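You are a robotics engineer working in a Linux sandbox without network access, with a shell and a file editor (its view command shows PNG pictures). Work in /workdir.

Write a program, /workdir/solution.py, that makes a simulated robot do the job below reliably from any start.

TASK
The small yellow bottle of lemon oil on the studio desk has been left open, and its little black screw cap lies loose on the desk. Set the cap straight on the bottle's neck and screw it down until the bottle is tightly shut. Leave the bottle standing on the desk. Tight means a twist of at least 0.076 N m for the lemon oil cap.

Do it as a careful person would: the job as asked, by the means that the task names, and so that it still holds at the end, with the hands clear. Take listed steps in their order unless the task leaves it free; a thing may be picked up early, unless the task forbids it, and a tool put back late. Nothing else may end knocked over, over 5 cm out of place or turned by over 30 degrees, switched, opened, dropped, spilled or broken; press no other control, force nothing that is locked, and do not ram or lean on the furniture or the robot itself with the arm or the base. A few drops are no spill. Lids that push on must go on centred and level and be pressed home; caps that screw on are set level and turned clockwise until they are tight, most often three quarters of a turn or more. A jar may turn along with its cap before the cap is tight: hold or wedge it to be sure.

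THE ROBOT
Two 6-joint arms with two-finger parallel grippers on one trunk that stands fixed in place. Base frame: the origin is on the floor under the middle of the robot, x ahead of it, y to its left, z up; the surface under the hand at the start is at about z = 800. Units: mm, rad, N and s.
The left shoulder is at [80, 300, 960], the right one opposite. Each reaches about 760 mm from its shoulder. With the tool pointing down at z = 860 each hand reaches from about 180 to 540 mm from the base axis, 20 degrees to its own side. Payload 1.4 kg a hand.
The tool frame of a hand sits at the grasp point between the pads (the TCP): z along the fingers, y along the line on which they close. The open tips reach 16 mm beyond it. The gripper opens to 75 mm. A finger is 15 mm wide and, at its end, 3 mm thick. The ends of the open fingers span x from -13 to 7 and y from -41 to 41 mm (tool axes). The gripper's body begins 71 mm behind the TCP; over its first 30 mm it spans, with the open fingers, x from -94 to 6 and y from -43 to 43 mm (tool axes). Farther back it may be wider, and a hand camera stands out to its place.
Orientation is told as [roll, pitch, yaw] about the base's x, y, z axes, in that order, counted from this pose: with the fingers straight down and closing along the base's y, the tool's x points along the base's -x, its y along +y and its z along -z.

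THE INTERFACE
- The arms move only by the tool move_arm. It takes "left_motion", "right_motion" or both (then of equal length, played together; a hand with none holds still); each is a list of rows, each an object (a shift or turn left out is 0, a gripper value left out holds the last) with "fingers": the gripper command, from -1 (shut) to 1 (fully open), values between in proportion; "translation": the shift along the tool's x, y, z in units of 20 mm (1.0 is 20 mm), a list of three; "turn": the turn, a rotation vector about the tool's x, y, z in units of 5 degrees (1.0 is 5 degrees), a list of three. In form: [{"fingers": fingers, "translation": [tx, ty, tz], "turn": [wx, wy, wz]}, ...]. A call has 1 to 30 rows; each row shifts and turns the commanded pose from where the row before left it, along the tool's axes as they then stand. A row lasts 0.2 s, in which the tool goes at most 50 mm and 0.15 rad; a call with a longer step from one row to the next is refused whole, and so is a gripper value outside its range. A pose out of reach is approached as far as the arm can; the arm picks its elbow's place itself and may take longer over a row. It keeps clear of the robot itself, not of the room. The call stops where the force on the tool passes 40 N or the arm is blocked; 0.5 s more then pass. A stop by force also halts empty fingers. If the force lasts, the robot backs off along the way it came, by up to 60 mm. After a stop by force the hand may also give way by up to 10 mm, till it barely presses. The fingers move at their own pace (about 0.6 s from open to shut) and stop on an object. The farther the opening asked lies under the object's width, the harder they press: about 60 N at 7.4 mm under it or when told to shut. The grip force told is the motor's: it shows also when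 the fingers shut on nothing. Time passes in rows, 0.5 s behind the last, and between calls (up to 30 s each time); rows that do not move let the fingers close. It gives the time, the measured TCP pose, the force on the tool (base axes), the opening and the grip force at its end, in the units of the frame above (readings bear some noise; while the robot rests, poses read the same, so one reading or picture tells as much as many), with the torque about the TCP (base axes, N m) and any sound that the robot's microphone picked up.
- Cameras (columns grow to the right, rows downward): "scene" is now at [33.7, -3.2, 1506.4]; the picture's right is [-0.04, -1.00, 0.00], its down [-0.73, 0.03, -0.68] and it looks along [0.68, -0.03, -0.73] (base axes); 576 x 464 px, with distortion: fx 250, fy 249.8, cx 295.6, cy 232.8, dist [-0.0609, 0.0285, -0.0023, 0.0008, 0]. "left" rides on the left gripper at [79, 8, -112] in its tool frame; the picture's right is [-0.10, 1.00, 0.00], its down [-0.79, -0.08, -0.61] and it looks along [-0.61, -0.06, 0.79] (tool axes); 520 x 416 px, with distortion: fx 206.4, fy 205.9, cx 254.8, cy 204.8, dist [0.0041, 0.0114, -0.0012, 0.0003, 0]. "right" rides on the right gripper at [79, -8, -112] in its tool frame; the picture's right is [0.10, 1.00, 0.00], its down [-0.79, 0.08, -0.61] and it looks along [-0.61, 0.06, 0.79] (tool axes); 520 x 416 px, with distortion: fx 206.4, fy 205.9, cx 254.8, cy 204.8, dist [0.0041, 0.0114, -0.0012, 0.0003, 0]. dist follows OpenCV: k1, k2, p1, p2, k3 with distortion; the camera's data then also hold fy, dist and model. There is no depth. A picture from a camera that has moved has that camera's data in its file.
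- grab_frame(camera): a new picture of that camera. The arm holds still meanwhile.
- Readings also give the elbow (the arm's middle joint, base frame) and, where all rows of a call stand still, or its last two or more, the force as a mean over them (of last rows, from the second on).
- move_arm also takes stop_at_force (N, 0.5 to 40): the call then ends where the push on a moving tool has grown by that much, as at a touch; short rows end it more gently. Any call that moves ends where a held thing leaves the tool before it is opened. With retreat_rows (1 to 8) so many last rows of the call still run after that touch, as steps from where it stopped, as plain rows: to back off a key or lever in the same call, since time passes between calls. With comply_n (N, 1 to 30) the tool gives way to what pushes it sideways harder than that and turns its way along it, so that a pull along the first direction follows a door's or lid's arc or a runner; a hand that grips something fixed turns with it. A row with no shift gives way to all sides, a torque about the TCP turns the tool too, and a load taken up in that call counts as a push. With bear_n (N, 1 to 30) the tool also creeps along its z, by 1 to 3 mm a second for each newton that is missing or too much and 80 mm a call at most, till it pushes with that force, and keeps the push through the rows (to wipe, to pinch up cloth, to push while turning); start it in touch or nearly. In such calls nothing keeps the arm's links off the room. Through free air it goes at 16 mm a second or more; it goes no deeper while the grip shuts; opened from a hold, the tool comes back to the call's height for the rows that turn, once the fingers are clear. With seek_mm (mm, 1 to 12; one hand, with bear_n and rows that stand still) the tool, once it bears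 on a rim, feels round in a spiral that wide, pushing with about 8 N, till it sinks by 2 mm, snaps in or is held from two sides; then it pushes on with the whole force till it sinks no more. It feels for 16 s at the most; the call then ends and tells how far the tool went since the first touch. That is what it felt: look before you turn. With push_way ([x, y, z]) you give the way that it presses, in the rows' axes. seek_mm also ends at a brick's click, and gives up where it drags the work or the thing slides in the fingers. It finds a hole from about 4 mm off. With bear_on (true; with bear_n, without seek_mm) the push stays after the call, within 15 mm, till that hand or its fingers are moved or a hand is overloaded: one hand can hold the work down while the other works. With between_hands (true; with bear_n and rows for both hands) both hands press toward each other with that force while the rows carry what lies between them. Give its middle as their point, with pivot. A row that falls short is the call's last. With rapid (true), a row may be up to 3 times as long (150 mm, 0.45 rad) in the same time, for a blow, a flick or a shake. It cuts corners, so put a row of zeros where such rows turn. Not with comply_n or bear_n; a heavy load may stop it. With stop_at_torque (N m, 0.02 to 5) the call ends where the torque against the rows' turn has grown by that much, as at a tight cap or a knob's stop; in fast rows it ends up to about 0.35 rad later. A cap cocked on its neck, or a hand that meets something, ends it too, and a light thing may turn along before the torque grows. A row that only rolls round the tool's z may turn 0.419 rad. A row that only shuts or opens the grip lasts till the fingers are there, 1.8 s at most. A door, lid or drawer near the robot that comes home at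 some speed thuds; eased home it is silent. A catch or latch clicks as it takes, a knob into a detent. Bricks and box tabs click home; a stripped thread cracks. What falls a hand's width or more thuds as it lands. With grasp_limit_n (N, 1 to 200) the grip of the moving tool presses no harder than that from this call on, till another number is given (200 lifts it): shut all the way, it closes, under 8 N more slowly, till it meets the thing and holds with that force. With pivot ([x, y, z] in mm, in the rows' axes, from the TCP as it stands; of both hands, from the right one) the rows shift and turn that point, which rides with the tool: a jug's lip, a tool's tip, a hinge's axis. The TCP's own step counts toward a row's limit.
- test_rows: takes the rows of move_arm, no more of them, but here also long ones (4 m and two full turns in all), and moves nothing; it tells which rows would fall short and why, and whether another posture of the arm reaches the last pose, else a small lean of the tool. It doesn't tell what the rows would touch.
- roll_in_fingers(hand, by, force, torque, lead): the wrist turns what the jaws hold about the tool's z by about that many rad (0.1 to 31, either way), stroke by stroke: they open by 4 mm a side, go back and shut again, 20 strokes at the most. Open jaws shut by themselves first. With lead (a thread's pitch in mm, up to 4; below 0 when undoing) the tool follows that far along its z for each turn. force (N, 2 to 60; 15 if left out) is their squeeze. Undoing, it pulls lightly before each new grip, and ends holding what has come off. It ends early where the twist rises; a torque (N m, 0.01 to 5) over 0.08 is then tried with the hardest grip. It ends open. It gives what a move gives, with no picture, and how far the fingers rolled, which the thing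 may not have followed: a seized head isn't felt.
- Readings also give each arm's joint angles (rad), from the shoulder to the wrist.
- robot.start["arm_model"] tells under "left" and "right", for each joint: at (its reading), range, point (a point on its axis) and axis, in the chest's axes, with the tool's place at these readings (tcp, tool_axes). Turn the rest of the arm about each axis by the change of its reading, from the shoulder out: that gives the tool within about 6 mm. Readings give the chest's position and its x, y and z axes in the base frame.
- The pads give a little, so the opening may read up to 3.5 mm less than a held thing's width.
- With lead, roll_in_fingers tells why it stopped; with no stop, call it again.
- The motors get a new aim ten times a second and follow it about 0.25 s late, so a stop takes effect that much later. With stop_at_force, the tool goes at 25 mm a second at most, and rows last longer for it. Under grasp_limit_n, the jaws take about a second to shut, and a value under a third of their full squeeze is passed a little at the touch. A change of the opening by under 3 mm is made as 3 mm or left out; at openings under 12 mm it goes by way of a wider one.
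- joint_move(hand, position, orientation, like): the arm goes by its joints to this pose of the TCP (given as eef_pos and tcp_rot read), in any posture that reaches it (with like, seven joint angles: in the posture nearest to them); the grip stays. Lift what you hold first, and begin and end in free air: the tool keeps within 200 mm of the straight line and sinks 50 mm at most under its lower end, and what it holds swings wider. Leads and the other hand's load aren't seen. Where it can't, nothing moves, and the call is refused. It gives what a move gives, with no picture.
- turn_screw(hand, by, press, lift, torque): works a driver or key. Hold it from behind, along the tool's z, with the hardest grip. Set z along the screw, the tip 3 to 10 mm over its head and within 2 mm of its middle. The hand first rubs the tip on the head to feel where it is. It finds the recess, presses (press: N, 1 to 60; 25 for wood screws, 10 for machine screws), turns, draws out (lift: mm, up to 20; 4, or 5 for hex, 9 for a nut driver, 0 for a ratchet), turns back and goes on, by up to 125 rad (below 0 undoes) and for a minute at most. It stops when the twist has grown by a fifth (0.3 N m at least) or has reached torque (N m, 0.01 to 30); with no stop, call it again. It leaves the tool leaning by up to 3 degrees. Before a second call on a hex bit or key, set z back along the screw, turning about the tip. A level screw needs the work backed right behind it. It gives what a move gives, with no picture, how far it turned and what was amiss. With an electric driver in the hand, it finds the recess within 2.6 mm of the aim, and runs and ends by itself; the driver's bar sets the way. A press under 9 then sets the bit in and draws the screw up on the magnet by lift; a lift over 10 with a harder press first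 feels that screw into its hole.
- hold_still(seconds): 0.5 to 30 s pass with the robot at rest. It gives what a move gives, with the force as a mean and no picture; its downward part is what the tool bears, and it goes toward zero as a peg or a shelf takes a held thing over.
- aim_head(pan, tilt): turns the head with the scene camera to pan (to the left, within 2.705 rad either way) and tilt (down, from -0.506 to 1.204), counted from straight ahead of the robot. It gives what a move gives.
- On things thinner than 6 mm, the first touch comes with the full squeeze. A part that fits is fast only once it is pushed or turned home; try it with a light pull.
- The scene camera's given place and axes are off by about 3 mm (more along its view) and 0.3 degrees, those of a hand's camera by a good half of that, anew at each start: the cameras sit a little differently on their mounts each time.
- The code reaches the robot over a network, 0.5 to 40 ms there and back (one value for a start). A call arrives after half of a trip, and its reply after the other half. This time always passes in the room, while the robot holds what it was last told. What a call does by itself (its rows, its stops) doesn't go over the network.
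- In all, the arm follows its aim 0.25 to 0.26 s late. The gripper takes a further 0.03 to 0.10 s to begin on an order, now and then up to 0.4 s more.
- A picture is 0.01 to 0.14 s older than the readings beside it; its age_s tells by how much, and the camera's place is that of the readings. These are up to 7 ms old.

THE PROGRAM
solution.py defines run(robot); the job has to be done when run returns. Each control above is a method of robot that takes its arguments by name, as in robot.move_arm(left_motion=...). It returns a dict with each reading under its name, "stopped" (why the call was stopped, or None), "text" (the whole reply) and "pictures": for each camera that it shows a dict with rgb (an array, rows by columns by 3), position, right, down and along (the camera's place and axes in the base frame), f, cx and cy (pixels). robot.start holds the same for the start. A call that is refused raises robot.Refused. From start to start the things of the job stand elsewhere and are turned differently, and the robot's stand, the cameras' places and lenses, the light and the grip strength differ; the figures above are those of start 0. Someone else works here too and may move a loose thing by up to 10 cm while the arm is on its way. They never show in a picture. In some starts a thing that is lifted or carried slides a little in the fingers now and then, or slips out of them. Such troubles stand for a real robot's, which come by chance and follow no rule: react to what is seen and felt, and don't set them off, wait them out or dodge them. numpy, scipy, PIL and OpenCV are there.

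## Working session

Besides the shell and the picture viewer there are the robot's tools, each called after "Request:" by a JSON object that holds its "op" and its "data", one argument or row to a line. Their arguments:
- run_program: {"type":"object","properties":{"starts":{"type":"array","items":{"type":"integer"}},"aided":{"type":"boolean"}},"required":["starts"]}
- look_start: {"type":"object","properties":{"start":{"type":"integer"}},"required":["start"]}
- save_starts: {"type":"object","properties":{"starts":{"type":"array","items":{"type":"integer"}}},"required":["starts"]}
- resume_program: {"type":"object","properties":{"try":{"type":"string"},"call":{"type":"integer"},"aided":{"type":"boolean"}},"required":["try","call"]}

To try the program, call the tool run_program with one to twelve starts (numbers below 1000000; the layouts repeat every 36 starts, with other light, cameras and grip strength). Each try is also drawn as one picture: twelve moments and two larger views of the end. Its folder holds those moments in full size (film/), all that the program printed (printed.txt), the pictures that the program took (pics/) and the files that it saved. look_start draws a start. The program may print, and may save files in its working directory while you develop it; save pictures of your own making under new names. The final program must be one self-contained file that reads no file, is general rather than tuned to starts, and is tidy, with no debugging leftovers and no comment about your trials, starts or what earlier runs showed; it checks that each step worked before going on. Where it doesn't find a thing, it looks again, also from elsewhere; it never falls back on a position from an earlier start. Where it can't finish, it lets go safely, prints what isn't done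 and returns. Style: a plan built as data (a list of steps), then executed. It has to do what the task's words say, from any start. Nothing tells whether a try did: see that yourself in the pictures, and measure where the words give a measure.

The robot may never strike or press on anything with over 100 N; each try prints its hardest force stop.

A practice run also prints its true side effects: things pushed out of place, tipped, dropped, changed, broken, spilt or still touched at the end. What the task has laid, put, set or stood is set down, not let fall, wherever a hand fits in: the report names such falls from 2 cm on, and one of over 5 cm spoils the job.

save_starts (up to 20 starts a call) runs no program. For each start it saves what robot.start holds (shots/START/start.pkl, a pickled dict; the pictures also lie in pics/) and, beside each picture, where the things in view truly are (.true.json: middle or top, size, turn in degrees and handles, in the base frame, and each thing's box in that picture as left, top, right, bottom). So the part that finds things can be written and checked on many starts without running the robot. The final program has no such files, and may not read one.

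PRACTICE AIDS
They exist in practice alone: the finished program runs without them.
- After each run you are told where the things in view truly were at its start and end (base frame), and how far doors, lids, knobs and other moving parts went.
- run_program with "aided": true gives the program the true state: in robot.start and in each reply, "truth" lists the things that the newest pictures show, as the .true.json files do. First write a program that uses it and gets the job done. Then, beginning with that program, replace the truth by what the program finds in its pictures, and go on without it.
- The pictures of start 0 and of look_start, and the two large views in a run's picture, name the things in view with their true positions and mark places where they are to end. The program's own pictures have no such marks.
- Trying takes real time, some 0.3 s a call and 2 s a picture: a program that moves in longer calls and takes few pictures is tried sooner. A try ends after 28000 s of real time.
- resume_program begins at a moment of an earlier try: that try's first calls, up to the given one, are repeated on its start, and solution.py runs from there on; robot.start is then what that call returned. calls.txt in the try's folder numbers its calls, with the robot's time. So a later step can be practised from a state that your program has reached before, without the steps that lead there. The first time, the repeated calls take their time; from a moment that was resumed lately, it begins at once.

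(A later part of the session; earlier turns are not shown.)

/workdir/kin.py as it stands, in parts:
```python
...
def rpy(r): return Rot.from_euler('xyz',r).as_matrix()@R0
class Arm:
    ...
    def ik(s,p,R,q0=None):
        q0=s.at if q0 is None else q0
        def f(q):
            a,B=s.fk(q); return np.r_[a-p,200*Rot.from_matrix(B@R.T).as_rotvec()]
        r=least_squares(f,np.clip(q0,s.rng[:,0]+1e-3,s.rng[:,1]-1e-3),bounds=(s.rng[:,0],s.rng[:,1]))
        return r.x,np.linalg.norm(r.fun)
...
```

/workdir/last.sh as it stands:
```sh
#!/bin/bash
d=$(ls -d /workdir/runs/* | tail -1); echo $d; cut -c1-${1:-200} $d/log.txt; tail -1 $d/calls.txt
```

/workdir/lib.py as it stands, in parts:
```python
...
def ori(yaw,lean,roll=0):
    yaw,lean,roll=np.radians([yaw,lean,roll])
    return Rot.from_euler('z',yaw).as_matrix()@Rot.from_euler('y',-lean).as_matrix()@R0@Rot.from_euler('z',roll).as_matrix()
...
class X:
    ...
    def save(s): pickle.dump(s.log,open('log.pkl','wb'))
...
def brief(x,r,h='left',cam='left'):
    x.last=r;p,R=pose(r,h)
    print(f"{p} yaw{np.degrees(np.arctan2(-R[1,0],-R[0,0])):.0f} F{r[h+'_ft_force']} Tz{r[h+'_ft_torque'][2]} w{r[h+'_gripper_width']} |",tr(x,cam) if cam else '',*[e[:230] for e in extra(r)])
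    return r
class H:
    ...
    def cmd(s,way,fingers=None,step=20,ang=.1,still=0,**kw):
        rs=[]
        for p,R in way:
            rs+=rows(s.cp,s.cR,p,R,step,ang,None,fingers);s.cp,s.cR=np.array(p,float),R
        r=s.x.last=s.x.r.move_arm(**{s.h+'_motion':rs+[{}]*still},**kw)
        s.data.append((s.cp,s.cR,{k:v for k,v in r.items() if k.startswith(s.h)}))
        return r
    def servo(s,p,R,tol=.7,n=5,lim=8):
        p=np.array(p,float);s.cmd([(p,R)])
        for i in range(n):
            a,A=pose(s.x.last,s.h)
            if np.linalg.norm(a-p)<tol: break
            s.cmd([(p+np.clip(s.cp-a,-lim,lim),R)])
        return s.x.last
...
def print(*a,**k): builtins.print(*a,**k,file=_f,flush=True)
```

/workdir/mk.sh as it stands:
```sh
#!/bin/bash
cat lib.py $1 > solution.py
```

```bash
cd /workdir && cat vis.py && cat cal.py && cat ov.py && cat tab.py && ls runs && nproc && free -g
```

```text
import numpy as np, cv2
from scipy.spatial.transform import Rotation as Rot
from scipy.optimize import least_squares
from scipy.ndimage import map_coordinates
class Cam:
    def __init__(s,p):
        s.rgb=p['rgb'].astype(np.float32); s.pos=np.array(p['position'],float)
        U,_,V=np.linalg.svd(np.array([p['right'],p['down'],p['along']],float)); s.R=U@V
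        s.K=np.array([[p['f'],0,p['cx']],[0,p['fy'],p['cy']],[0,0,1.]]); s.d=np.array(p['dist'],float)
    def proj(s,P):
        c=(np.atleast_2d(P)-s.pos)@s.R.T; x=c[:,0]/c[:,2];y=c[:,1]/c[:,2];r=x*x+y*y;k1,k2,p1,p2,k3=s.d
        g=1+r*(k1+r*(k2+r*k3))
        return np.c_[s.K[0,0]*(x*g+2*p1*x*y+p2*(r+2*x*x))+s.K[0,2], s.K[1,1]*(y*g+p1*(r+2*y*y)+2*p2*x*y)+s.K[1,2]]
    def ray(s,uv):
        n=cv2.undistortPoints(np.array(uv,float).reshape(-1,1,2),s.K,s.d).reshape(-1,2)
        d=np.c_[n,np.ones(len(n))]@s.R; return d/np.linalg.norm(d,axis=1)[:,None]
A=np.linspace(0,2*np.pi,64,endpoint=False)
def rims(part): return np.concatenate([np.c_[r*np.cos(A),r*np.sin(A),np.full(len(A),h)] for r,h in part])
def outline(parts,tof,spacing=2.):
    H=[]
    for part in parts:
        P=rims(part);uv=tof(P);i=cv2.convexHull(uv.astype(np.float32),returnPoints=False)[:,0];H.append((uv,i))
    out=[]
    for k,(uv,i) in enumerate(H):
        j=np.roll(i,-1);e=uv[j]-uv[i];L=np.linalg.norm(e,axis=1);c=np.r_[0,np.cumsum(L)]
        t=np.arange(spacing/2,c[-1],spacing);m=np.searchsorted(c,t,'right')-1;f=(t-c[m])/L[m]
        n=np.c_[e[m,1],-e[m,0]]/L[m,None]; p=uv[i[m]]+f[:,None]*e[m]
        n*=np.sign(((p-uv.mean(0))*n).sum(1))[:,None]
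        keep=np.ones(len(p),bool)
        for k2,(u2,i2) in enumerate(H):
            if k2!=k: keep&=np.array([cv2.pointPolygonTest(u2[i2].astype(np.float32),(float(a),float(b)),True)<-1.5 for a,b in p])
        out.append((i[m][keep],j[m][keep],f[keep],n[keep]))
    return out
def pts(parts,out):
    return np.concatenate([(lambda P:P[i]*(1-f[:,None])+P[j]*f[:,None])(rims(part)) for part,(i,j,f,n) in zip(parts,out)])
def yellow(c): return np.clip(((2*c[...,1]-c[...,0]-c[...,2])/(c.sum(-1)+30)-0.02)/0.1,0,1)
def dark(c): return np.clip((120-c.max(-1))/60,0,1)
def edges(rgb,uv,n,member,reach,gamma=1.):
    t=np.arange(-reach-3,reach+3.01,.25);P=uv[:,None]+t[None,:,None]*n[:,None]
    C=np.stack([map_coordinates(rgb[...,k],[P[...,1],P[...,0]],order=1,mode='nearest') for k in range(3)],-1)
    M=member(C);w=10;cs=np.c_[np.zeros(len(M)),np.cumsum(M,1)];k=np.arange(12,len(t)-12)
    sc=((cs[:,k]-cs[:,k-w])-(cs[:,k+w+1]-cs[:,k+1]))/w
    b=sc.argmax(1);ok=sc.max(1)>.3;k=k[b];r=np.arange(len(M))[:,None]
    Cl=255*(C/255)**gamma
    W=Cl[r,k[:,None]+np.arange(-12,13)];ci=W[:,:4].mean(1);co=W[:,-4:].mean(1);d=ci-co
    a=np.clip(((W-co[:,None])*d[:,None]).sum(-1)/((d*d).sum(-1)[:,None]+1e-6),-.2,1.2)[:,3:-3]
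    off=t[k]+(a.sum(1)-a.shape[1]/2)*.25
    return uv+off[:,None]*n,ok
import pickle,sys,json
from vis import *
np.set_printoptions(precision=2,suppress=True,linewidth=170)
def parts(s): return [[(s[0],0),(s[0],s[1]),(s[2],s[3])],[(s[4],s[3]),(s[4],104)]],[[(s[5],0),(s[5],s[6])]]
def coarse(cam,b,c):
    best=None;Y=yellow(cam.rgb)>.6
    n,l,st,ce=cv2.connectedComponentsWithStats(Y.astype(np.uint8));uv=cam.proj(b+[0,0,45])[0]
    i=max(range(1,n),key=lambda i:st[i,4]/(1+np.linalg.norm(ce[i]-uv)/30))
    a=cam.ray(ce[i])[0];v=cam.ray(uv)[0]
    return np.r_[np.cross(a,v),0,0,0]
def tf(cam,x,P):
    return cam.proj((P-cam.pos-x[3:])@Rot.from_rotvec(x[:3]).as_matrix()+cam.pos)
def fit(views,s,free,gamma):
    X=np.array([coarse(*v) for v in views])
    for reach in (8,6,4,3,2,2):
        D=[]
        for (cam,b,c),x in zip(views,X):
            d=[]
            for pp,o,mem in zip(parts(s),(b,c),(yellow,dark)):
                out=outline(pp,lambda P:tf(cam,x,P+o));n=np.concatenate([q[3] for q in out])
                e,ok=edges(cam.rgb,tf(cam,x,pts(pp,out)+o),n,mem,reach,gamma);d.append((out,n,e,ok,o))
            D.append(d)
        def f(z):
            ss=z[:7] if free and reach<5 else s;XX=z[7:].reshape(-1,6);r=[(z[:7]-s)*.01]
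            for (cam,b,c),x,d in zip(views,XX,D):
                for pp,(out,n,e,ok,o) in zip(parts(ss),d): r.append((((tf(cam,x,pts(pp,out)+o)-e)*n).sum(1))[ok])
                r.append(x[3:]/30)
            return np.concatenate(r)
        R=least_squares(f,np.r_[s,X.ravel()],loss='soft_l1',f_scale=.3,x_scale='jac',max_nfev=12);s=R.x[:7];X=R.x[7:].reshape(-1,6)
    print('shape',s,'mad',np.median(abs(R.fun)))
    return s,X,D
if __name__=='__main__':
    L=pickle.load(open(sys.argv[1],'rb'));V=[];T=[]
    for i in eval(sys.argv[2]):
        tag,c,r=L[i];t={x['name']:np.array(x['centre']) for x in r['truth']}
        V.append((Cam(r['pictures'][c]),t['lemon oil bottle']*[1,1,0]+[0,0,800],t['lemon oil cap']*[1,1,0]+[0,0,800]));T.append((tag,c))
    for g in (1,2.2):
        s,X,D=fit(V,np.array([23,72,11,84,8.5,11,22.]),True,g)
        for (tag,c),x,v in zip(T,X,V):
            loc=np.array([[.1 if c=='right' else -.1,1,0],[-.79,.08 if c=='right' else -.08,-.61],[-.61,.06 if c=='right' else -.06,.79]]);Rt=v[0].R.T@loc
            lever=-Rt@np.array([79,-8 if c=='right' else 8,-112])
            print(tag,c,'rot',np.degrees(x[:3]),'cam',x[3:],'tcp',x[3:]+np.cross(x[:3],lever))
from cal import *
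L=pickle.load(open(sys.argv[1],'rb'));V=[]
for i in eval(sys.argv[2]):
    tag,c,r=L[i];t={x['name']:np.array(x['centre']) for x in r['truth']}
    V.append((Cam(r['pictures'][c]),t['lemon oil bottle']*[1,1,0]+[0,0,800],t['lemon oil cap']*[1,1,0]+[0,0,800]))
s,X,D=fit(V,np.array([23,72,11,84,8.5,11,22.]),True,1)
ims=[]
for (cam,b,c),x,d in zip(V,X,D):
    col=[]
    for pp,(out,n,e,ok,o),hh in zip(parts(s),d,(120,30)):
        uv=tf(cam,x,pts(pp,out)+o);m=(uv.min(0)+uv.max(0))/2;k=600/120 if hh==120 else 10;W=400;H=int(hh*k)
        M=np.array([[-k,0,W/2+k*m[0]],[0,-k,H/2+k*m[1]]]);im=cv2.warpAffine(cam.rgb.astype(np.uint8),M,(W,H),flags=cv2.INTER_CUBIC)
        for p in uv: cv2.circle(im,tuple(np.round(M@np.r_[p,1]).astype(int)),1,(0,0,255),-1)
        for p in e[ok]: cv2.circle(im,tuple(np.round(M@np.r_[p,1]).astype(int)),1,(255,0,0),-1)
        col.append(im)
    ims.append(np.vstack(col))
cv2.imwrite('pics/o.png',np.hstack(ims)[...,::-1])
import json,pickle,numpy as np
for i in range(36):
    s=pickle.load(open(f'shots/{i}/start.pkl','rb'))
    T={}
    for c in ['scene','left','right']:
        for t in json.load(open(f'shots/{i}/pics/000_{c}.true.json'))['things']: T.setdefault(t['name'],t)
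    b=T.get('lemon oil bottle');c=T.get('lemon oil cap');h=T.get('headphones')
    print(i,b and (b['centre'],b['size'],b['tilt']),c and (c['centre'],c['size'],c['tilt']),h and (h['centre'],h['yaw']),s['left_eef_pos'],s['right_eef_pos'],s['head pan, tilt'],s['chest position'])
003_start0
004_start21
005_start27
006_start13
007_start13
008_start13
009_start13
010_start13
011_start13
012_start13
013_start13
2
               total        used        free      shared  buff/cache   available
Mem:               3           0           3           0           0           3
Swap:              0           0           0
```

```bash
cd /workdir && cat e8.py && echo ------- && cat e4.py && echo ------ && cat e3.py && python tab.py | cut -c1-200 | head -40
```

```text
def run(robot):
    x=X(robot);x.last=robot.hold_still(seconds=.5)
    L=H(x,'left')
    def tz(n=6): return np.round(np.mean([robot.hold_still(seconds=.5)['left_ft_torque'][2] for i in range(n)]),3)
    def rel(p,R): return L.cmd([(L.cp+p,Rot.from_euler('z',R,degrees=True).as_matrix()@L.cR)])
    L.cmd([(L.cp,L.cR)],fingers=0);rel([0,0,10],0)
    for a in (-15,-15,-15,15,15,15): rel([0,0,0],a);print('free',a,tz())
    brief(x,L.servo([329.5,.5,910],ori(-15,0),lim=16))
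    brief(x,L.cmd([(L.cp,L.cR)],fingers=-1,grasp_limit_n=45,still=3))
    for d in (10,8,8,8,8):
        rel([0,0,-d],0)
        for k in range(2):
            r=robot.move_arm(left_motion=[{'turn':[0,0,.4]}]*4,stop_at_torque=.12);L.cR=pose(r,'left')[1];brief(x,r);print('   tz',tz())
    x.save()
-------
def run(robot):
    x=X(robot)
    x.last=robot.hold_still(seconds=.5)
    R=ori(-35,0)
    a,A=pose(x.last,'left')
    print(robot.test_rows(left_motion=rows(a,A,[335,-45,945],R,4))['text'])
    r=x.go('right',[290,-200,930],ori(60,30));print(extra(r))
    a,A=pose(x.last,'left')
    print(robot.test_rows(left_motion=rows(a,A,[335,-45,965],R,4))['text'])
    r=settle(x,'left',[336,-42,936],R,.6);print(extra(r))
    t=truth(x,'left')
    for i in range(2):
        d=np.array(t['bottle']['centre'])-t['cap']['centre'];d[2]=0
        settle(x,'left',pose(x.last,'left')[0]+d,R,.5);t=truth(x,'left')
    p=pose(x.last,'left')[0]
    for k in range(9):
        p=p-[0,0,3]
        r=settle(x,'left',p,R,.8,n=2);t=truth(x,'left');print(t['cap']['foot_top_z'],extra(r))
    x.snap('right')
    x.save()
------
def run(robot):
    x=X(robot)
    b=np.array([408,-105.]);c=np.array([430,40.]);W=np.array([340,-40.])
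    robot.aim_head(pan=0,tilt=1.1)
    x.go('right',[300,-210,930],ori(15,0))
    yaw=np.degrees(np.arctan2(b[1]+300,b[0]-60));u=np.array([np.cos(np.radians(yaw)),np.sin(np.radians(yaw)),0])
    R=ori(yaw,50);G=np.r_[b,850]
    settle(x,'right',G-60*u+[0,0,15],R,2);x.snap('right','pre')
    settle(x,'right',G,R,1.5);x.snap('right','at')
    x.raw('right',[{'fingers':-1}],'shut',grasp_limit_n=15);x.snap('right','shut')
    settle(x,'right',G+[0,0,12],R,2);x.snap('right','lift')
    yaw=np.degrees(np.arctan2(W[1]+300,W[0]-60));u=np.array([np.cos(np.radians(yaw)),np.sin(np.radians(yaw)),0]);R=ori(yaw,50);G=np.r_[W,850]
    settle(x,'right',G+[0,0,12],R,2);x.snap('right','moved')
    for k in (8,4,0,-3): x.go('right',G+[0,0,k],R,'down')
    x.snap('right','down')
    x.raw('right',[{'fingers':1}],'open')
    x.go('right',G-70*u+[0,0,20],R)
    settle(x,'right',np.r_[W[0]-30,W[1]-85,915],ori(70,35),2);x.snap('right','obs')
    x.go('left',[306,300,960],ori(0,0))
    yaw=np.degrees(np.arctan2(c[1]-300,c[0]-60));R=ori(yaw,0)
    x.go('left',[380,140,960],R,fingers=.2)
    settle(x,'left',np.r_[c,870],R,1.5);x.snap('left','over')
    settle(x,'left',np.r_[c,824],R,1);x.snap('left','at')
    x.raw('left',[{'fingers':-1}],'shut',grasp_limit_n=20);x.snap('left','shut')
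    x.go('left',np.r_[c,950],R);x.snap('left','up')
    t=truth(x,'right')
    R=ori(-35,0)
    settle(x,'left',np.r_[t['bottle']['centre'][:2],940],R,1);x.snap('left','above');t=truth(x,'right');print(t)
    x.save()
0 ([445.0, -210.0, 852.0], [46.0, 46.0, 104.0], 0) ([530.0, -10.0, 811.0], [22.0, 22.0, 22.0], 0) ([521.0, 245.0, 842.0], -70.0) [397.8, 300.9, 885.1] [397.0, -297.4, 884.0] [-0.04, 0.819] [0.0, 0.1, 
1 ([545.0, -114.0, 852.0], [46.0, 46.0, 104.0], 0) None ([471.0, 245.0, 842.0], -70.0) [308.6, 298.1, 886.7] [398.8, -300.4, 885.7] [-0.138, 0.7] [0.0, 0.1, 960.1]
2 ([358.0, -119.0, 852.0], [46.0, 46.0, 104.0], 0) None ([421.0, 295.0, 842.0], -70.0) [307.4, 301.9, 885.5] [388.2, -222.3, 884.9] [-0.248, 1.15] [0.0, -0.0, 960.1]
3 ([553.0, -2.0, 852.0], [46.0, 46.0, 104.0], 0) None ([421.0, 295.0, 842.0], -70.0) [306.0, 298.3, 884.4] [387.2, -222.6, 883.0] [0.335, 0.976] [-0.0, 0.2, 960.0]
4 ([504.0, 7.0, 852.0], [46.0, 46.0, 104.0], 0) ([430.0, 40.0, 811.0], [22.0, 22.0, 22.0], 0) ([421.0, 295.0, 842.0], -70.0) [302.2, 302.2, 889.7] [387.7, -221.9, 884.9] [0.197, 1.023] [0.1, 0.0, 960.
5 ([401.0, -48.0, 852.0], [46.0, 46.0, 104.0], 0) ([480.0, 40.0, 811.0], [22.0, 22.0, 22.0], 0) ([471.0, 295.0, 842.0], -70.0) [307.9, 298.8, 885.0] [305.7, -300.2, 883.9] [-0.136, 1.049] [0.1, -0.0, 
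6 ([436.0, -10.0, 852.0], [46.0, 46.0, 104.0], 0) ([530.0, 90.0, 811.0], [22.0, 22.0, 22.0], 0) ([521.0, 345.0, 842.0], -70.0) [394.2, 300.8, 889.3] [308.4, -300.3, 884.3] [0.342, 1.157] [-0.2, -0.0, 
7 ([565.0, -177.0, 852.0], [46.0, 46.0, 104.0], 0) None ([521.0, 295.0, 842.0], -70.0) [398.8, 298.3, 885.7] [306.6, -299.6, 884.3] [-0.316, 0.789] [0.1, 0.0, 959.8]
8 ([407.0, 6.0, 852.0], [46.0, 46.0, 104.0], 0) ([480.0, 40.0, 811.0], [22.0, 22.0, 22.0], 0) ([471.0, 295.0, 842.0], -70.0) [305.8, 298.3, 884.6] [306.0, -300.9, 884.4] [-0.307, 1.03] [0.1, -0.0, 960
9 ([442.0, -82.0, 852.0], [46.0, 46.0, 104.0], 0) ([480.0, 90.0, 811.0], [22.0, 22.0, 22.0], 0) ([471.0, 345.0, 842.0], -70.0) [305.5, 300.1, 884.6] [306.3, -300.0, 884.3] [0.047, 0.81] [-0.1, 0.1, 96
10 ([496.0, -151.0, 852.0], [46.0, 46.0, 104.0], 0) None ([471.0, 245.0, 842.0], -70.0) [308.1, 300.9, 886.4] [399.0, -299.6, 885.9] [0.007, 1.065] [0.1, 0.0, 960.0]
11 ([587.0, -44.0, 852.0], [46.0, 46.0, 104.0], 0) ([480.0, 40.0, 811.0], [22.0, 22.0, 22.0], 0) ([471.0, 295.0, 842.0], -70.0) [306.8, 299.9, 884.9] [303.6, -300.0, 884.7] [-0.288, 1.08] [0.1, 0.1, 9
12 ([530.0, -104.0, 852.0], [46.0, 46.0, 104.0], 0) ([430.0, 90.0, 811.0], [22.0, 22.0, 22.0], 0) ([421.0, 345.0, 842.0], -70.0) [305.7, 299.5, 885.9] [299.3, -244.7, 884.6] [-0.37, 1.086] [-0.1, -0.0
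13 ([408.0, -105.0, 852.0], [46.0, 46.0, 104.0], 0) ([430.0, 40.0, 811.0], [22.0, 22.0, 22.0], 0) ([421.0, 295.0, 842.0], -70.0) [306.7, 300.4, 884.5] [386.0, -223.2, 883.3] [-0.147, 1.201] [0.0, -0.1
14 ([436.0, -47.0, 852.0], [46.0, 46.0, 104.0], 0) ([480.0, 40.0, 811.0], [22.0, 22.0, 22.0], 0) ([471.0, 295.0, 842.0], -70.0) [307.0, 298.0, 885.1] [305.8, -300.1, 884.0] [0.136, 1.023] [-0.2, 0.1, 
15 ([536.0, -16.0, 852.0], [46.0, 46.0, 104.0], 0) ([480.0, 40.0, 811.0], [22.0, 22.0, 22.0], 0) ([471.0, 295.0, 842.0], -70.0) [306.5, 300.4, 884.6] [307.2, -299.9, 884.2] [0.339, 0.84] [0.1, 0.0, 96
16 ([398.0, -39.0, 852.0], [46.0, 46.0, 104.0], 0) ([480.0, 40.0, 811.0], [22.0, 22.0, 22.0], 0) ([471.0, 295.0, 842.0], -70.0) [306.6, 300.6, 884.1] [302.8, -300.1, 884.2] [-0.017, 1.138] [-0.1, 0.1,
17 ([384.0, -41.0, 852.0], [46.0, 46.0, 104.0], 0) ([480.0, 40.0, 811.0], [22.0, 22.0, 22.0], 0) ([471.0, 295.0, 842.0], -70.0) [305.9, 298.0, 884.6] [303.1, -300.1, 884.4] [0.126, 0.955] [0.1, 0.1, 9
18 ([420.0, -177.0, 852.0], [46.0, 46.0, 104.0], 0) None ([471.0, 245.0, 842.0], -70.0) [308.8, 300.6, 886.4] [398.1, -298.6, 885.4] [-0.288, 1.044] [0.1, -0.0, 960.0]
19 ([484.0, 21.0, 852.0], [46.0, 46.0, 104.0], 0) ([430.0, 40.0, 811.0], [22.0, 22.0, 22.0], 0) ([421.0, 295.0, 842.0], -70.0) [306.3, 297.9, 885.3] [388.4, -221.7, 884.8] [-0.227, 0.887] [0.0, -0.1, 
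20 ([510.0, -173.0, 852.0], [46.0, 46.0, 104.0], 0) ([530.0, 40.0, 811.0], [22.0, 22.0, 22.0], 0) ([521.0, 295.0, 842.0], -70.0) [396.3, 298.6, 887.6] [305.9, -300.3, 884.3] [-0.386, 1.012] [-0.0, -0.
21 ([565.0, 72.0, 852.0], [46.0, 46.0, 104.0], 0) ([480.0, 90.0, 811.0], [22.0, 22.0, 22.0], 0) ([471.0, 345.0, 842.0], -70.0) [305.7, 300.7, 885.1] [303.0, -299.8, 884.1] [0.319, 0.918] [-0.1, 0.1, 9
22 ([497.0, -28.0, 852.0], [46.0, 46.0, 104.0], 0) ([430.0, 40.0, 811.0], [22.0, 22.0, 22.0], 0) ([421.0, 295.0, 842.0], -70.0) [306.6, 302.3, 884.3] [388.6, -222.7, 882.6] [-0.321, 1.038] [-0.1, -0.2
23 ([445.0, -8.0, 852.0], [46.0, 46.0, 104.0], 0) ([530.0, 90.0, 811.0], [22.0, 22.0, 22.0], 0) ([521.0, 345.0, 842.0], -70.0) [399.2, 299.7, 886.1] [308.2, -298.7, 884.8] [0.265, 1.155] [0.1, -0.0, 9
24 ([562.0, 17.0, 852.0], [46.0, 46.0, 104.0], 0) ([480.0, 90.0, 811.0], [22.0, 22.0, 22.0], 0) ([471.0, 345.0, 842.0], -70.0) [305.8, 301.9, 884.0] [306.4, -300.1, 884.2] [0.134, 1.059] [0.1, 0.0, 95
25 ([525.0, 20.0, 852.0], [46.0, 46.0, 104.0], 0) ([430.0, 40.0, 811.0], [22.0, 22.0, 22.0], 0) ([421.0, 295.0, 842.0], -70.0) [307.1, 301.5, 885.4] [386.3, -220.8, 885.0] [0.063, 0.77] [0.0, 0.2, 960
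26 ([500.0, -15.0, 852.0], [46.0, 46.0, 104.0], 0) ([430.0, 40.0, 811.0], [22.0, 22.0, 22.0], 0) ([421.0, 295.0, 842.0], -70.0) [305.6, 302.2, 888.7] [392.6, -221.5, 888.2] [-0.157, 1.073] [0.1, 0.1, 
27 ([487.0, -179.0, 852.0], [46.0, 46.0, 104.0], 0) ([530.0, -10.0, 811.0], [22.0, 22.0, 22.0], 0) ([521.0, 245.0, 842.0], -70.0) [396.9, 300.9, 885.9] [399.1, -299.7, 884.4] [0.134, 0.878] [-0.2, 0.0
28 ([517.0, -76.0, 852.0], [46.0, 46.0, 104.0], 0) ([430.0, 40.0, 811.0], [22.0, 22.0, 22.0], 0) ([421.0, 295.0, 842.0], -70.0) [305.4, 299.9, 887.2] [387.1, -222.5, 883.2] [0.284, 0.939] [0.0, -0.0, 
29 ([558.0, -14.0, 852.0], [46.0, 46.0, 104.0], 0) ([480.0, 40.0, 811.0], [22.0, 22.0, 22.0], 0) ([471.0, 295.0, 842.0], -70.0) [308.2, 300.2, 884.7] [306.8, -302.3, 884.3] [-0.29, 0.84] [0.0, -0.0, 9
30 ([601.0, -69.0, 852.0], [46.0, 46.0, 104.0], 0) None ([521.0, 295.0, 842.0], -70.0) [398.5, 298.9, 885.7] [306.4, -298.0, 884.3] [-0.262, 0.717] [0.1, 0.1, 960.1]
31 ([439.0, -66.0, 852.0], [46.0, 46.0, 104.0], 0) ([530.0, -10.0, 811.0], [22.0, 22.0, 22.0], 0) ([521.0, 245.0, 842.0], -70.0) [397.2, 301.4, 884.5] [397.7, -303.0, 884.5] [-0.503, 0.908] [-0.0, 0.1
32 ([505.0, -158.0, 852.0], [46.0, 46.0, 104.0], 0) ([480.0, 40.0, 811.0], [22.0, 22.0, 22.0], 0) ([471.0, 295.0, 842.0], -70.0) [305.5, 299.6, 885.1] [307.0, -299.4, 884.3] [-0.246, 0.932] [0.1, 0.2,
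33 ([432.0, 7.0, 852.0], [46.0, 46.0, 104.0], 0) ([480.0, 90.0, 811.0], [22.0, 22.0, 22.0], 0) ([471.0, 345.0, 842.0], -70.0) [306.4, 300.0, 884.6] [306.1, -298.3, 884.4] [-0.3, 1.122] [-0.0, -0.0, 95
34 ([404.0, -168.0, 852.0], [46.0, 46.0, 104.0], 0) ([480.0, 40.0, 811.0], [22.0, 22.0, 22.0], 0) ([471.0, 295.0, 842.0], -70.0) [307.0, 297.7, 884.6] [306.0, -299.7, 884.4] [0.154, 0.948] [-0.1, 0.1,
35 ([506.0, -184.0, 852.0], [46.0, 46.0, 104.0], 0) ([480.0, 40.0, 811.0], [22.0, 22.0, 22.0], 0) ([471.0, 295.0, 842.0], -70.0) [306.9, 298.6, 885.2] [306.3, -300.2, 884.2] [-0.054, 1.051] [-0.0, 0.1
```

View /workdir/start0/pics/000_scene.png

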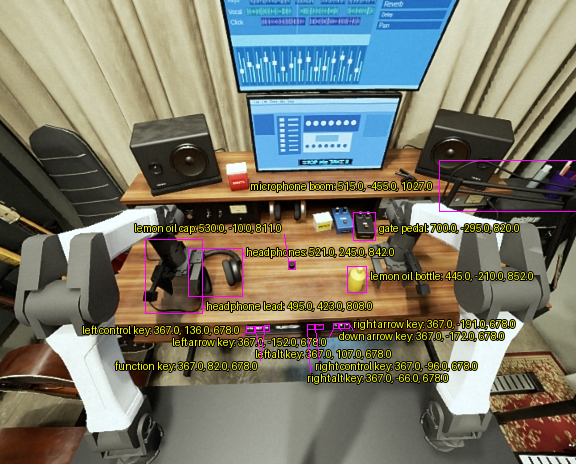

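```bash
cd /workdir && cat runs/013_start13/log.txt | cut -c1-220 && cat > e9.py <<'EOF'
def run(robot):
    x=X(robot);x.last=robot.hold_still(seconds=.5)
    L=H(x,'left')
    def tz(n=4):
        rs=[robot.hold_still(seconds=2) for i in range(n)]
        return np.round(np.mean([r['left_ft_torque'][2] for r in rs]),3),rs[-1]['left_mean force']
    def rel(p,R): return L.cmd([(L.cp+p,Rot.from_euler('z',R,degrees=True).as_matrix()@L.cR)])
    L.cmd([(L.cp,L.cR)],fingers=0);rel([0,0,10],0)
    brief(x,L.servo([329.5,.5,910],ori(-5,0),lim=16));print(tz())
    brief(x,L.cmd([(L.cp,L.cR)],fingers=-1,grasp_limit_n=60,still=3))
    for n in (10,15,20,25,30):
        r=robot.move_arm(left_motion=[{}]*12,bear_n=n);brief(x,r);print('   tz',tz())
        r=robot.move_arm(left_motion=[{'turn':[0,0,.3]}]*12,bear_n=n,stop_at_torque=.15);brief(x,r);print('   tz',tz())
    x.save()
EOF
./mk.sh e9.py
```

```text
free -15 0.04
free -15 0.03
free -15 0.022
free 15 -0.042
free 15 -0.03
free 15 -0.017
[330.2  -0.  910.1] yaw-15 F[5.5, -6.3, 1.7] Tz-0.02 w38.2 | #0 b[331, 6, 852] t0 y-32 c[331, 6, 897] t0 y-173
[328.8   1.  909.3] yaw-15 F[2.5, -2.3, -0.2] Tz0.0 w20.9 | #1 b[330, 5, 852] t0 y-32 c[330, 5, 897] t0 y-173
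[327.9   1.7 908.6] yaw-22 F[1.1, -1.1, 3.1] Tz0.05 w20.9 | #2 b[330, 6, 852] t1 y-39 c[329, 6, 897] t1 y-180
   tz 0.063
[327.2   1.1 909. ] yaw-30 F[-0.3, 0.7, 1.5] Tz0.05 w20.9 | #3 b[329, 5, 852] t1 y-47 c[329, 6, 897] t1 y172
   tz 0.063
[325.8   1.6 908.7] yaw-38 F[-0.6, -0.1, 5.2] Tz0.09 w20.9 | #4 b[327, 5, 853] t2 y-54 c[327, 6, 897] t2 y165
   tz 0.085
[324.7   2.9 908.6] yaw-46 F[-3.7, 4.5, 3.1] Tz0.06 w20.9 | #5 b[326, 6, 853] t2 y-62 c[326, 8, 897] t2 y157
   tz 0.083
[323.9   3.7 908.3] yaw-54 F[-0.3, 0.1, 7.4] Tz0.08 w20.9 | #6 b[325, 7, 852] t1 y-70 c[325, 8, 897] t1 y149
   tz 0.088
[322.5   4.8 908.4] yaw-62 F[-2.7, 4.2, 6.3] Tz0.1 w20.9 | #7 b[324, 9, 852] t1 y-79 c[325, 10, 897] t1 y140
   tz 0.088
[323.    5.8 908.3] yaw-69 F[0.6, -3.4, 12.7] Tz0.1 w20.9 | #8 b[323, 9, 852] t1 y-85 c[324, 10, 897] t1 y133
   tz 0.113
[323.3   6.1 907.9] yaw-78 F[-3.4, 2.7, 10.1] Tz0.1 w20.9 | #9 b[324, 9, 852] t1 y-92 c[324, 10, 897] t1 y125
   tz 0.093
[322.4   6.3 907.4] yaw-86 F[-0.7, -1.7, 15.4] Tz0.1 w20.9 | #10 b[323, 10, 852] t0 y-96 c[323, 10, 897] t1 y117
   tz 0.098
[323.7   8.2 907.5] yaw-94 F[-1.7, -0.4, 14.5] Tz0.09 w20.9 | #11 b[325, 12, 852] t0 y-105 c[325, 12, 897] t0 y109
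   tz 0.077
```

Request:
{"op": "resume_program", "data": {
  "try": "012_start13",
  "call": 208,
  "aided": true
}}

```text
start 13: the program ran to its end; ended at 341 s after 76 calls; force stops 0; side effects: lemon oil/cap is still touched; picture: runs/014_start13/film.png
truly, at the start (base frame, mm): lemon oil bottle middle [408.0, -105.0, 852.0], turned 142.0 degrees; headphones middle [421.0, 295.0, 842.0], turned -70.0 degrees; headphone lead middle [395.0, 473.0, 808.0]; chorus pedal footswitch middle [596.0, -167.0, 847.0], slid to -0.0 (shut 0.0, open 4.0); gate pedal middle [600.0, -245.0, 820.0], turned -95.0 degrees; microphone boom middle [415.0, -405.0, 1027.0], turned to -0.0 degrees (shut -5.0, open 45.0); left control key middle [267.0, 186.0, 678.0], slid to -0.0 (shut 0.0, open 2.0); gate pedal level knob middle [635.0, -233.0, 848.0], turned to 108.0 degrees (shut 0.0, open 270.0); gate pedal depth knob middle [633.0, -263.0, 848.0], turned to 108.0 degrees (shut 0.0, open 270.0); left alt key middle [267.0, 157.0, 678.0], slid to -0.0 (shut 0.0, open 2.0); chorus pedal middle [630.0, -165.0, 820.0], turned -86.0 degrees; pick box lid middle [620.0, -85.0, 849.0], turned -78.0 degrees; preamp power switch middle [632.0, -340.0, 911.0], turned to 38.0 degrees (shut 0.0, open 38.0); lemon oil cap middle [430.0, 40.0, 811.0], turned -90.0 degrees; pick box middle [620.0, -85.0, 823.0], turned -78.0 degrees; chorus pedal depth knob middle [665.0, -178.0, 848.0], turned to 108.0 degrees (shut 0.0, open 270.0)
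truly, at the end (base frame, mm): lemon oil bottle middle [326.0, 2.0, 852.0], turned -101.0 degrees; lemon oil cap middle [326.0, 2.0, 897.0], turned 98.0 degrees; right alt key middle [267.0, -16.0, 678.0], slid to -0.0 (shut 0.0, open 2.0); right control key middle [267.0, -46.0, 678.0], slid to -0.0 (shut 0.0, open 2.0); computer keyboard middle [309.0, 20.0, 667.0], turned -90.0 degrees; space bar middle [267.0, 60.0, 678.0], slid to -0.0 (shut 0.0, open 2.0); left alt key middle [267.0, 157.0, 678.0], slid to -0.0 (shut 0.0, open 2.0); headphones middle [421.0, 295.0, 842.0], turned -70.0 degrees; left control key middle [267.0, 186.0, 678.0], slid to -0.0 (shut 0.0, open 2.0); pick box lid middle [620.0, -85.0, 849.0], turned -78.0 degrees; pick box middle [620.0, -85.0, 823.0], turned -78.0 degrees; keyboard tray middle [500.0, -62.0, 649.0], slid to 0.0 (shut 0.0, open 260.0); chorus pedal footswitch middle [596.0, -167.0, 847.0], slid to -0.0 (shut 0.0, open 4.0); microphone boom middle [415.0, -405.0, 1027.0], turned to -0.0 degrees (shut -5.0, open 45.0); gate pedal footswitch middle [566.0, -242.0, 847.0], slid to -0.0 (shut 0.0, open 4.0); chorus pedal middle [630.0, -165.0, 820.0], turned -86.0 degrees
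truly, parts that move: chorus pedal footswitch slides from 0 (shut) to 4 (open) mm: -0 at the start, -0 to -0 on the way, -0 at the end; microphone boom turns from -5 (shut) to 45 (open) degrees: -0 at the start, -0 to -0 on the way, -0 at the end; left control key slides from 0 (shut) to 2 (open) mm: -0 at the start, -0 to -0 on the way, -0 at the end; gate pedal level knob turns from 0 (shut) to 270 (open) degrees: 108 at the start, 108 to 108 on the way, 108 at the end; gate pedal depth knob turns from 0 (shut) to 270 (open) degrees: 108 at the start, 108 to 108 on the way, 108 at the end; left alt key slides from 0 (shut) to 2 (open) mm: -0 at the start, -0 to -0 on the way, -0 at the end; preamp power switch turns from 0 (shut) to 38 (open) degrees: 38 at the start, 38 to 38 on the way, 38 at the end; chorus pedal depth knob turns from 0 (shut) to 270 (open) degrees: 108 at the start, 108 to 108 on the way, 108 at the end
```

```bash
cd /workdir && ./last.sh 330
```

```text
/workdir/runs/014_start13
[331.3  -1.  914.1] yaw-5 F[-1.8, 1.8, -1.1] Tz-0.04 w38.2 | #0 b[331, 6, 852] t0 y-32 c[331, 6, 897] t0 y-173
(np.float64(-0.015), [-1.12, 0.92, -1.34])
[330.8  -0.4 914.7] yaw-5 F[-1.8, 2.3, -0.2] Tz0.0 w21.2 | #1 b[330, 5, 853] t1 y-32 c[330, 3, 897] t1 y-173
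[330.4  -0.2 913.1] yaw-5 F[5.4, -4.1, 11.3] Tz0.01 w21.2 | #2 b[330, 5, 852] t1 y-32 c[330, 5, 897] t1 y-173
   tz (np.float64(-0.022), [3.88, -3.22, 9.85])
[328.8  -4.1 912.4] yaw-21 F[-3.5, 2.9, 11.0] Tz0.1 w21.2 | #3 b[329, 0, 852] t1 y-46 c[329, 1, 897] t2 y171
   tz (np.float64(0.112), [-2.84, 2.6, 12.1])
[329.2  -4.2 912.1] yaw-22 F[1.9, -1.1, 17.1] Tz0.07 w21.2 | #4 b[329, 0, 852] t1 y-47 c[329, 1, 897] t2 y170
   tz (np.float64(0.098), [1.1, -1.05, 16.55])
[325.3  -3.1 911.9] yaw-39 F[-1.0, -0.2, 18.8] Tz0.15 w21.2 | #5 b[325, 1, 852] t1 y-61 c[325, 2, 897] t2 y153
   tz (np.float64(0.115), [-0.32, -0.44, 18.11])
[325.5  -3.4 911.6] yaw-40 F[1.4, -3.6, 21.4] Tz0.1 w21.2 | #6 b[325, 0, 852] t1 y-62 c[325, 1, 897] t2 y152
   tz (np.float64(0.11), [1.13, -2.23, 21.03])
[323.4  -3.1 911.2] yaw-57 F[-4.2, 1.4, 20.9] Tz0.12 w21.2 | #7 b[323, 1, 852] t0 y-75 c[323, 2, 897] t1 y134
   tz (np.float64(0.108), [-1.9, -0.79, 21.51])
[323.1  -2.8 910.5] yaw-58 F[-1.0, -1.2, 25.4] Tz0.13 w21.2 | #8 b[323, 1, 852] t0 y-76 c[323, 2, 897] t1 y134
   tz (np.float64(0.09), [-0.8, -2.36, 25.43])
[322.6  -1.6 910.2] yaw-75 F[-2.2, -0.7, 27.9] Tz0.22 w21.2 | #9 b[323, 3, 852] t0 y-83 c[323, 3, 897] t0 y116
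   tz (np.float64(0.178), [-2.4, -0.56, 26.94])
[322.   -0.7 908. ] yaw-76 F[-2.0, -2.4, 31.4] Tz0.13 w20.9 | #10 b[323, 3, 852] t0 y-84 c[323, 3, 897] t0 y116
   tz (np.float64(0.11), [-2.54, -0.77, 30.33])
[323.4  -1.  904.8] yaw-93 F[-2.3, -1.1, 32.4] Tz0.25 w20.9 | #11 b[326, 2, 852] t0 y-100 c[326, 2, 897] t1 y99
   tz (np.float64(0.16), [-2.56, -0.51, 31.69])
284 341.4 s hold_still
```

```bash
cd /workdir && cat > e10.py <<'EOF'
def run(robot):
    x=X(robot)
    L=H(x,'left');rng=np.random.default_rng(0)
    L.cmd([([306,300,960],ori(0,0))]);R=ori(-45,0);p0=np.array([335,20,945.])
    L.cmd([([340,140,960],ori(-30,0)),(p0,R)])
    for amp in (8,4,2):
        d=np.zeros(3);w=np.zeros(3)
        for i in range(30):
            d=np.clip(d+rng.normal(size=3)*amp/2,-12,12);w=np.clip(w+rng.normal(size=3)*amp*.003,-.06,.06)
            L.cmd([(p0+d,Rot.from_rotvec(w).as_matrix()@R)])
    for i in range(3): L.cmd([(L.cp,L.cR)],still=4)
    for a in list(range(0,45,5))+list(range(45,-45,-5))+list(range(-45,1,5)):
        L.cmd([(p0,ori(-45+a,0))])
    pickle.dump((robot.start,L.data),open('fr.pkl','wb'))
EOF
./mk.sh e10.py
```

```text
(no output)
```

Request:
{"op": "run_program", "data": {
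  "starts": [13],
  "aided": true
}}

```text
start 13: the program ran to its end; ended at 105 s after 132 calls; force stops 0; side effects: none; picture: runs/015_start13/film.png
truly, at the start (base frame, mm): lemon oil bottle middle [408.0, -105.0, 852.0], turned 142.0 degrees; headphones middle [421.0, 295.0, 842.0], turned -70.0 degrees; headphone lead middle [395.0, 473.0, 808.0]; chorus pedal footswitch middle [596.0, -167.0, 847.0], slid to -0.0 (shut 0.0, open 4.0); gate pedal middle [600.0, -245.0, 820.0], turned -95.0 degrees; microphone boom middle [415.0, -405.0, 1027.0], turned to -0.0 degrees (shut -5.0, open 45.0); left control key middle [267.0, 186.0, 678.0], slid to -0.0 (shut 0.0, open 2.0); gate pedal level knob middle [635.0, -233.0, 848.0], turned to 108.0 degrees (shut 0.0, open 270.0); gate pedal depth knob middle [633.0, -263.0, 848.0], turned to 108.0 degrees (shut 0.0, open 270.0); left alt key middle [267.0, 157.0, 678.0], slid to -0.0 (shut 0.0, open 2.0); chorus pedal middle [630.0, -165.0, 820.0], turned -86.0 degrees; pick box lid middle [620.0, -85.0, 849.0], turned -78.0 degrees; preamp power switch middle [632.0, -340.0, 911.0], turned to 38.0 degrees (shut 0.0, open 38.0); lemon oil cap middle [430.0, 40.0, 811.0], turned -90.0 degrees; pick box middle [620.0, -85.0, 823.0], turned -78.0 degrees; chorus pedal depth knob middle [665.0, -178.0, 848.0], turned to 108.0 degrees (shut 0.0, open 270.0)
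truly, at the end (base frame, mm): lemon oil bottle middle [408.0, -105.0, 852.0], turned 142.0 degrees; lemon oil cap middle [430.0, 40.0, 811.0], turned -90.0 degrees; chorus pedal footswitch middle [596.0, -167.0, 847.0], slid to -0.0 (shut 0.0, open 4.0); gate pedal middle [600.0, -245.0, 820.0], turned -95.0 degrees; microphone boom middle [415.0, -405.0, 1027.0], turned to -0.0 degrees (shut -5.0, open 45.0); gate pedal level knob middle [635.0, -233.0, 848.0], turned to 108.0 degrees (shut 0.0, open 270.0); gate pedal depth knob middle [633.0, -263.0, 848.0], turned to 108.0 degrees (shut 0.0, open 270.0); chorus pedal middle [630.0, -165.0, 820.0], turned -86.0 degrees; pick box lid middle [620.0, -85.0, 849.0], turned -78.0 degrees; preamp power switch middle [632.0, -340.0, 911.0], turned to 38.0 degrees (shut 0.0, open 38.0); pick box middle [620.0, -85.0, 823.0], turned -78.0 degrees; right alt key middle [267.0, -16.0, 678.0], slid to -0.0 (shut 0.0, open 2.0); space bar middle [267.0, 60.0, 678.0], slid to -0.0 (shut 0.0, open 2.0); computer keyboard middle [309.0, 20.0, 667.0], turned -90.0 degrees; chorus pedal depth knob middle [665.0, -178.0, 848.0], turned to 108.0 degrees (shut 0.0, open 270.0); right control key middle [267.0, -46.0, 678.0], slid to -0.0 (shut 0.0, open 2.0)
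truly, parts that move: chorus pedal footswitch slides from 0 (shut) to 4 (open) mm: -0 at the start, -0 to -0 on the way, -0 at the end; microphone boom turns from -5 (shut) to 45 (open) degrees: -0 at the start, -0 to -0 on the way, -0 at the end; left control key slides from 0 (shut) to 2 (open) mm: -0 at the start, -0 to -0 on the way, -0 at the end; gate pedal level knob turns from 0 (shut) to 270 (open) degrees: 108 at the start, 108 to 108 on the way, 108 at the end; gate pedal depth knob turns from 0 (shut) to 270 (open) degrees: 108 at the start, 108 to 108 on the way, 108 at the end; left alt key slides from 0 (shut) to 2 (open) mm: -0 at the start, -0 to -0 on the way, -0 at the end; preamp power switch turns from 0 (shut) to 38 (open) degrees: 38 at the start, 38 to 38 on the way, 38 at the end; chorus pedal depth knob turns from 0 (shut) to 270 (open) degrees: 108 at the start, 108 to 108 on the way, 108 at the end
```

```bash
cd /workdir && cat > fr.py <<'EOF'
from kin import *
import sys
np.set_printoptions(precision=1,suppress=True,linewidth=170)
s,D=pickle.load(open(sys.argv[1],'rb'));A=Arm(s,'left');Q=[];C=[];J=[]
for p,R,r in D:
    j=np.array(r['left_joint angles']);J.append(j);q0=j[A.idx] if len(j)==7 else j
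    Q.append(A.ik(np.array(r['left_eef_pos']),rpy(r['left_tcp_rot']),q0)[0]);C.append(A.ik(p,R,q0)[0])
Q=np.array(Q)*1e3;C=np.array(C)*1e3
print(D[5][2]);print(Q[5],s['arm_model']['left'])
import cv2
im=np.full((6*170,1400,3),255,np.uint8)
for k in range(6):
    m=Q[2:92,k].mean();sc=80/max(abs(C[2:92,k]-m).max(),1)
    for a,col in((C,(0,0,255)),(Q,(255,0,0))):
        cv2.polylines(im,[np.c_[np.arange(93)*10,k*170+85-(a[2:95,k]-m)*sc].astype(np.int32)],False,col,1,cv2.LINE_AA)
    e=(C-Q)[2:,k];dq=np.diff(Q[1:,k]);se=80/abs(e).max()
    for a,b in zip(dq,e): cv2.circle(im,(int(1170+np.clip(a*8,-220,220)),int(k*170+85-b*se)),2,(0,0,0),-1)
    cv2.line(im,(950,k*170+85),(1400,k*170+85),(200,200,200))
    up=dq>1;dn=dq<-1
    print(k,'up %.1f+-%.1f dn %.1f+-%.1f'%(e[up].mean(),e[up].std(),e[dn].mean(),e[dn].std()),up.sum(),dn.sum())
cv2.imwrite('pics/fr.png',im)
EOF
python fr.py runs/015_start13/fr.pkl
```

```text
{'left_eef_pos': [334.1, 27.7, 936.0], 'left_tcp_rot': [0.026, -0.044, -0.772], 'left_ft_force': [-3.2, 2.6, -2.1], 'left_ft_torque': [-0.07, -0.02, 0.05], 'left_gripper_width': 74.9, 'left_gripper_force': 0.0, 'left_joint angles': [0.792, 0.595, 0.0, 1.218, 1.285, 1.599, 0.021], 'left_elbow': [177.9, 180.0, 1179.1], "left joints allow a turn about the tool's z of": [2.094, -2.094]}
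[ 791.3  593.1 1221.8 1283.2 1597.6   19.1] {'at': [0.0, 0.13806, 0.0, 2.0656, 0.93218, 1.57149, -0.00454], 'range': [[-2.58309, 3.01942], [-1.53589, 2.05949], [0.0, 0.0], [0.03491, 3.05433], [-1.53589, 1.53589], [0.03491, 3.10669], [-2.05949, 2.05949]], 'point': [[60.0, 300.0, -40.9], [80.0, 300.0, 0.0], [80.0, 300.0, 0.0], [116.3, 300.0, 261.5], [349.4, 300.0, 164.9], [389.3, 300.0, 91.2], [350.0, 300.0, 55.6]], 'axis': [[0.0, 0.0, -1.0], [-0.0001, 1.0, 0.0], [0.0, 0.0, 0.0], [-0.0001, 1.0, 0.0], [-0.0001, 1.0, 0.0], [1.0, 0.0001, 0.0057], [-0.0057, -0.0007, 1.0]], 'slides': [False, False, False, False, False, False, False], 'tcp': [306.7, 300.3, -75.6], 'tool_axes': [[-1.0, 0.0044, -0.0057], [0.0044, 1.0, 0.0008], [0.0057, 0.0007, -1.0]]}
0 up 3.4+-2.6 dn -2.2+-2.5 57 51
1 up 5.3+-7.8 dn -11.8+-8.5 40 52
2 up 8.8+-7.0 dn -1.9+-7.0 56 53
3 up 0.6+-5.3 dn -5.8+-5.5 55 58
4 up 0.9+-4.0 dn -3.8+-3.9 38 45
5 up 2.5+-3.2 dn -6.1+-2.2 54 52
```

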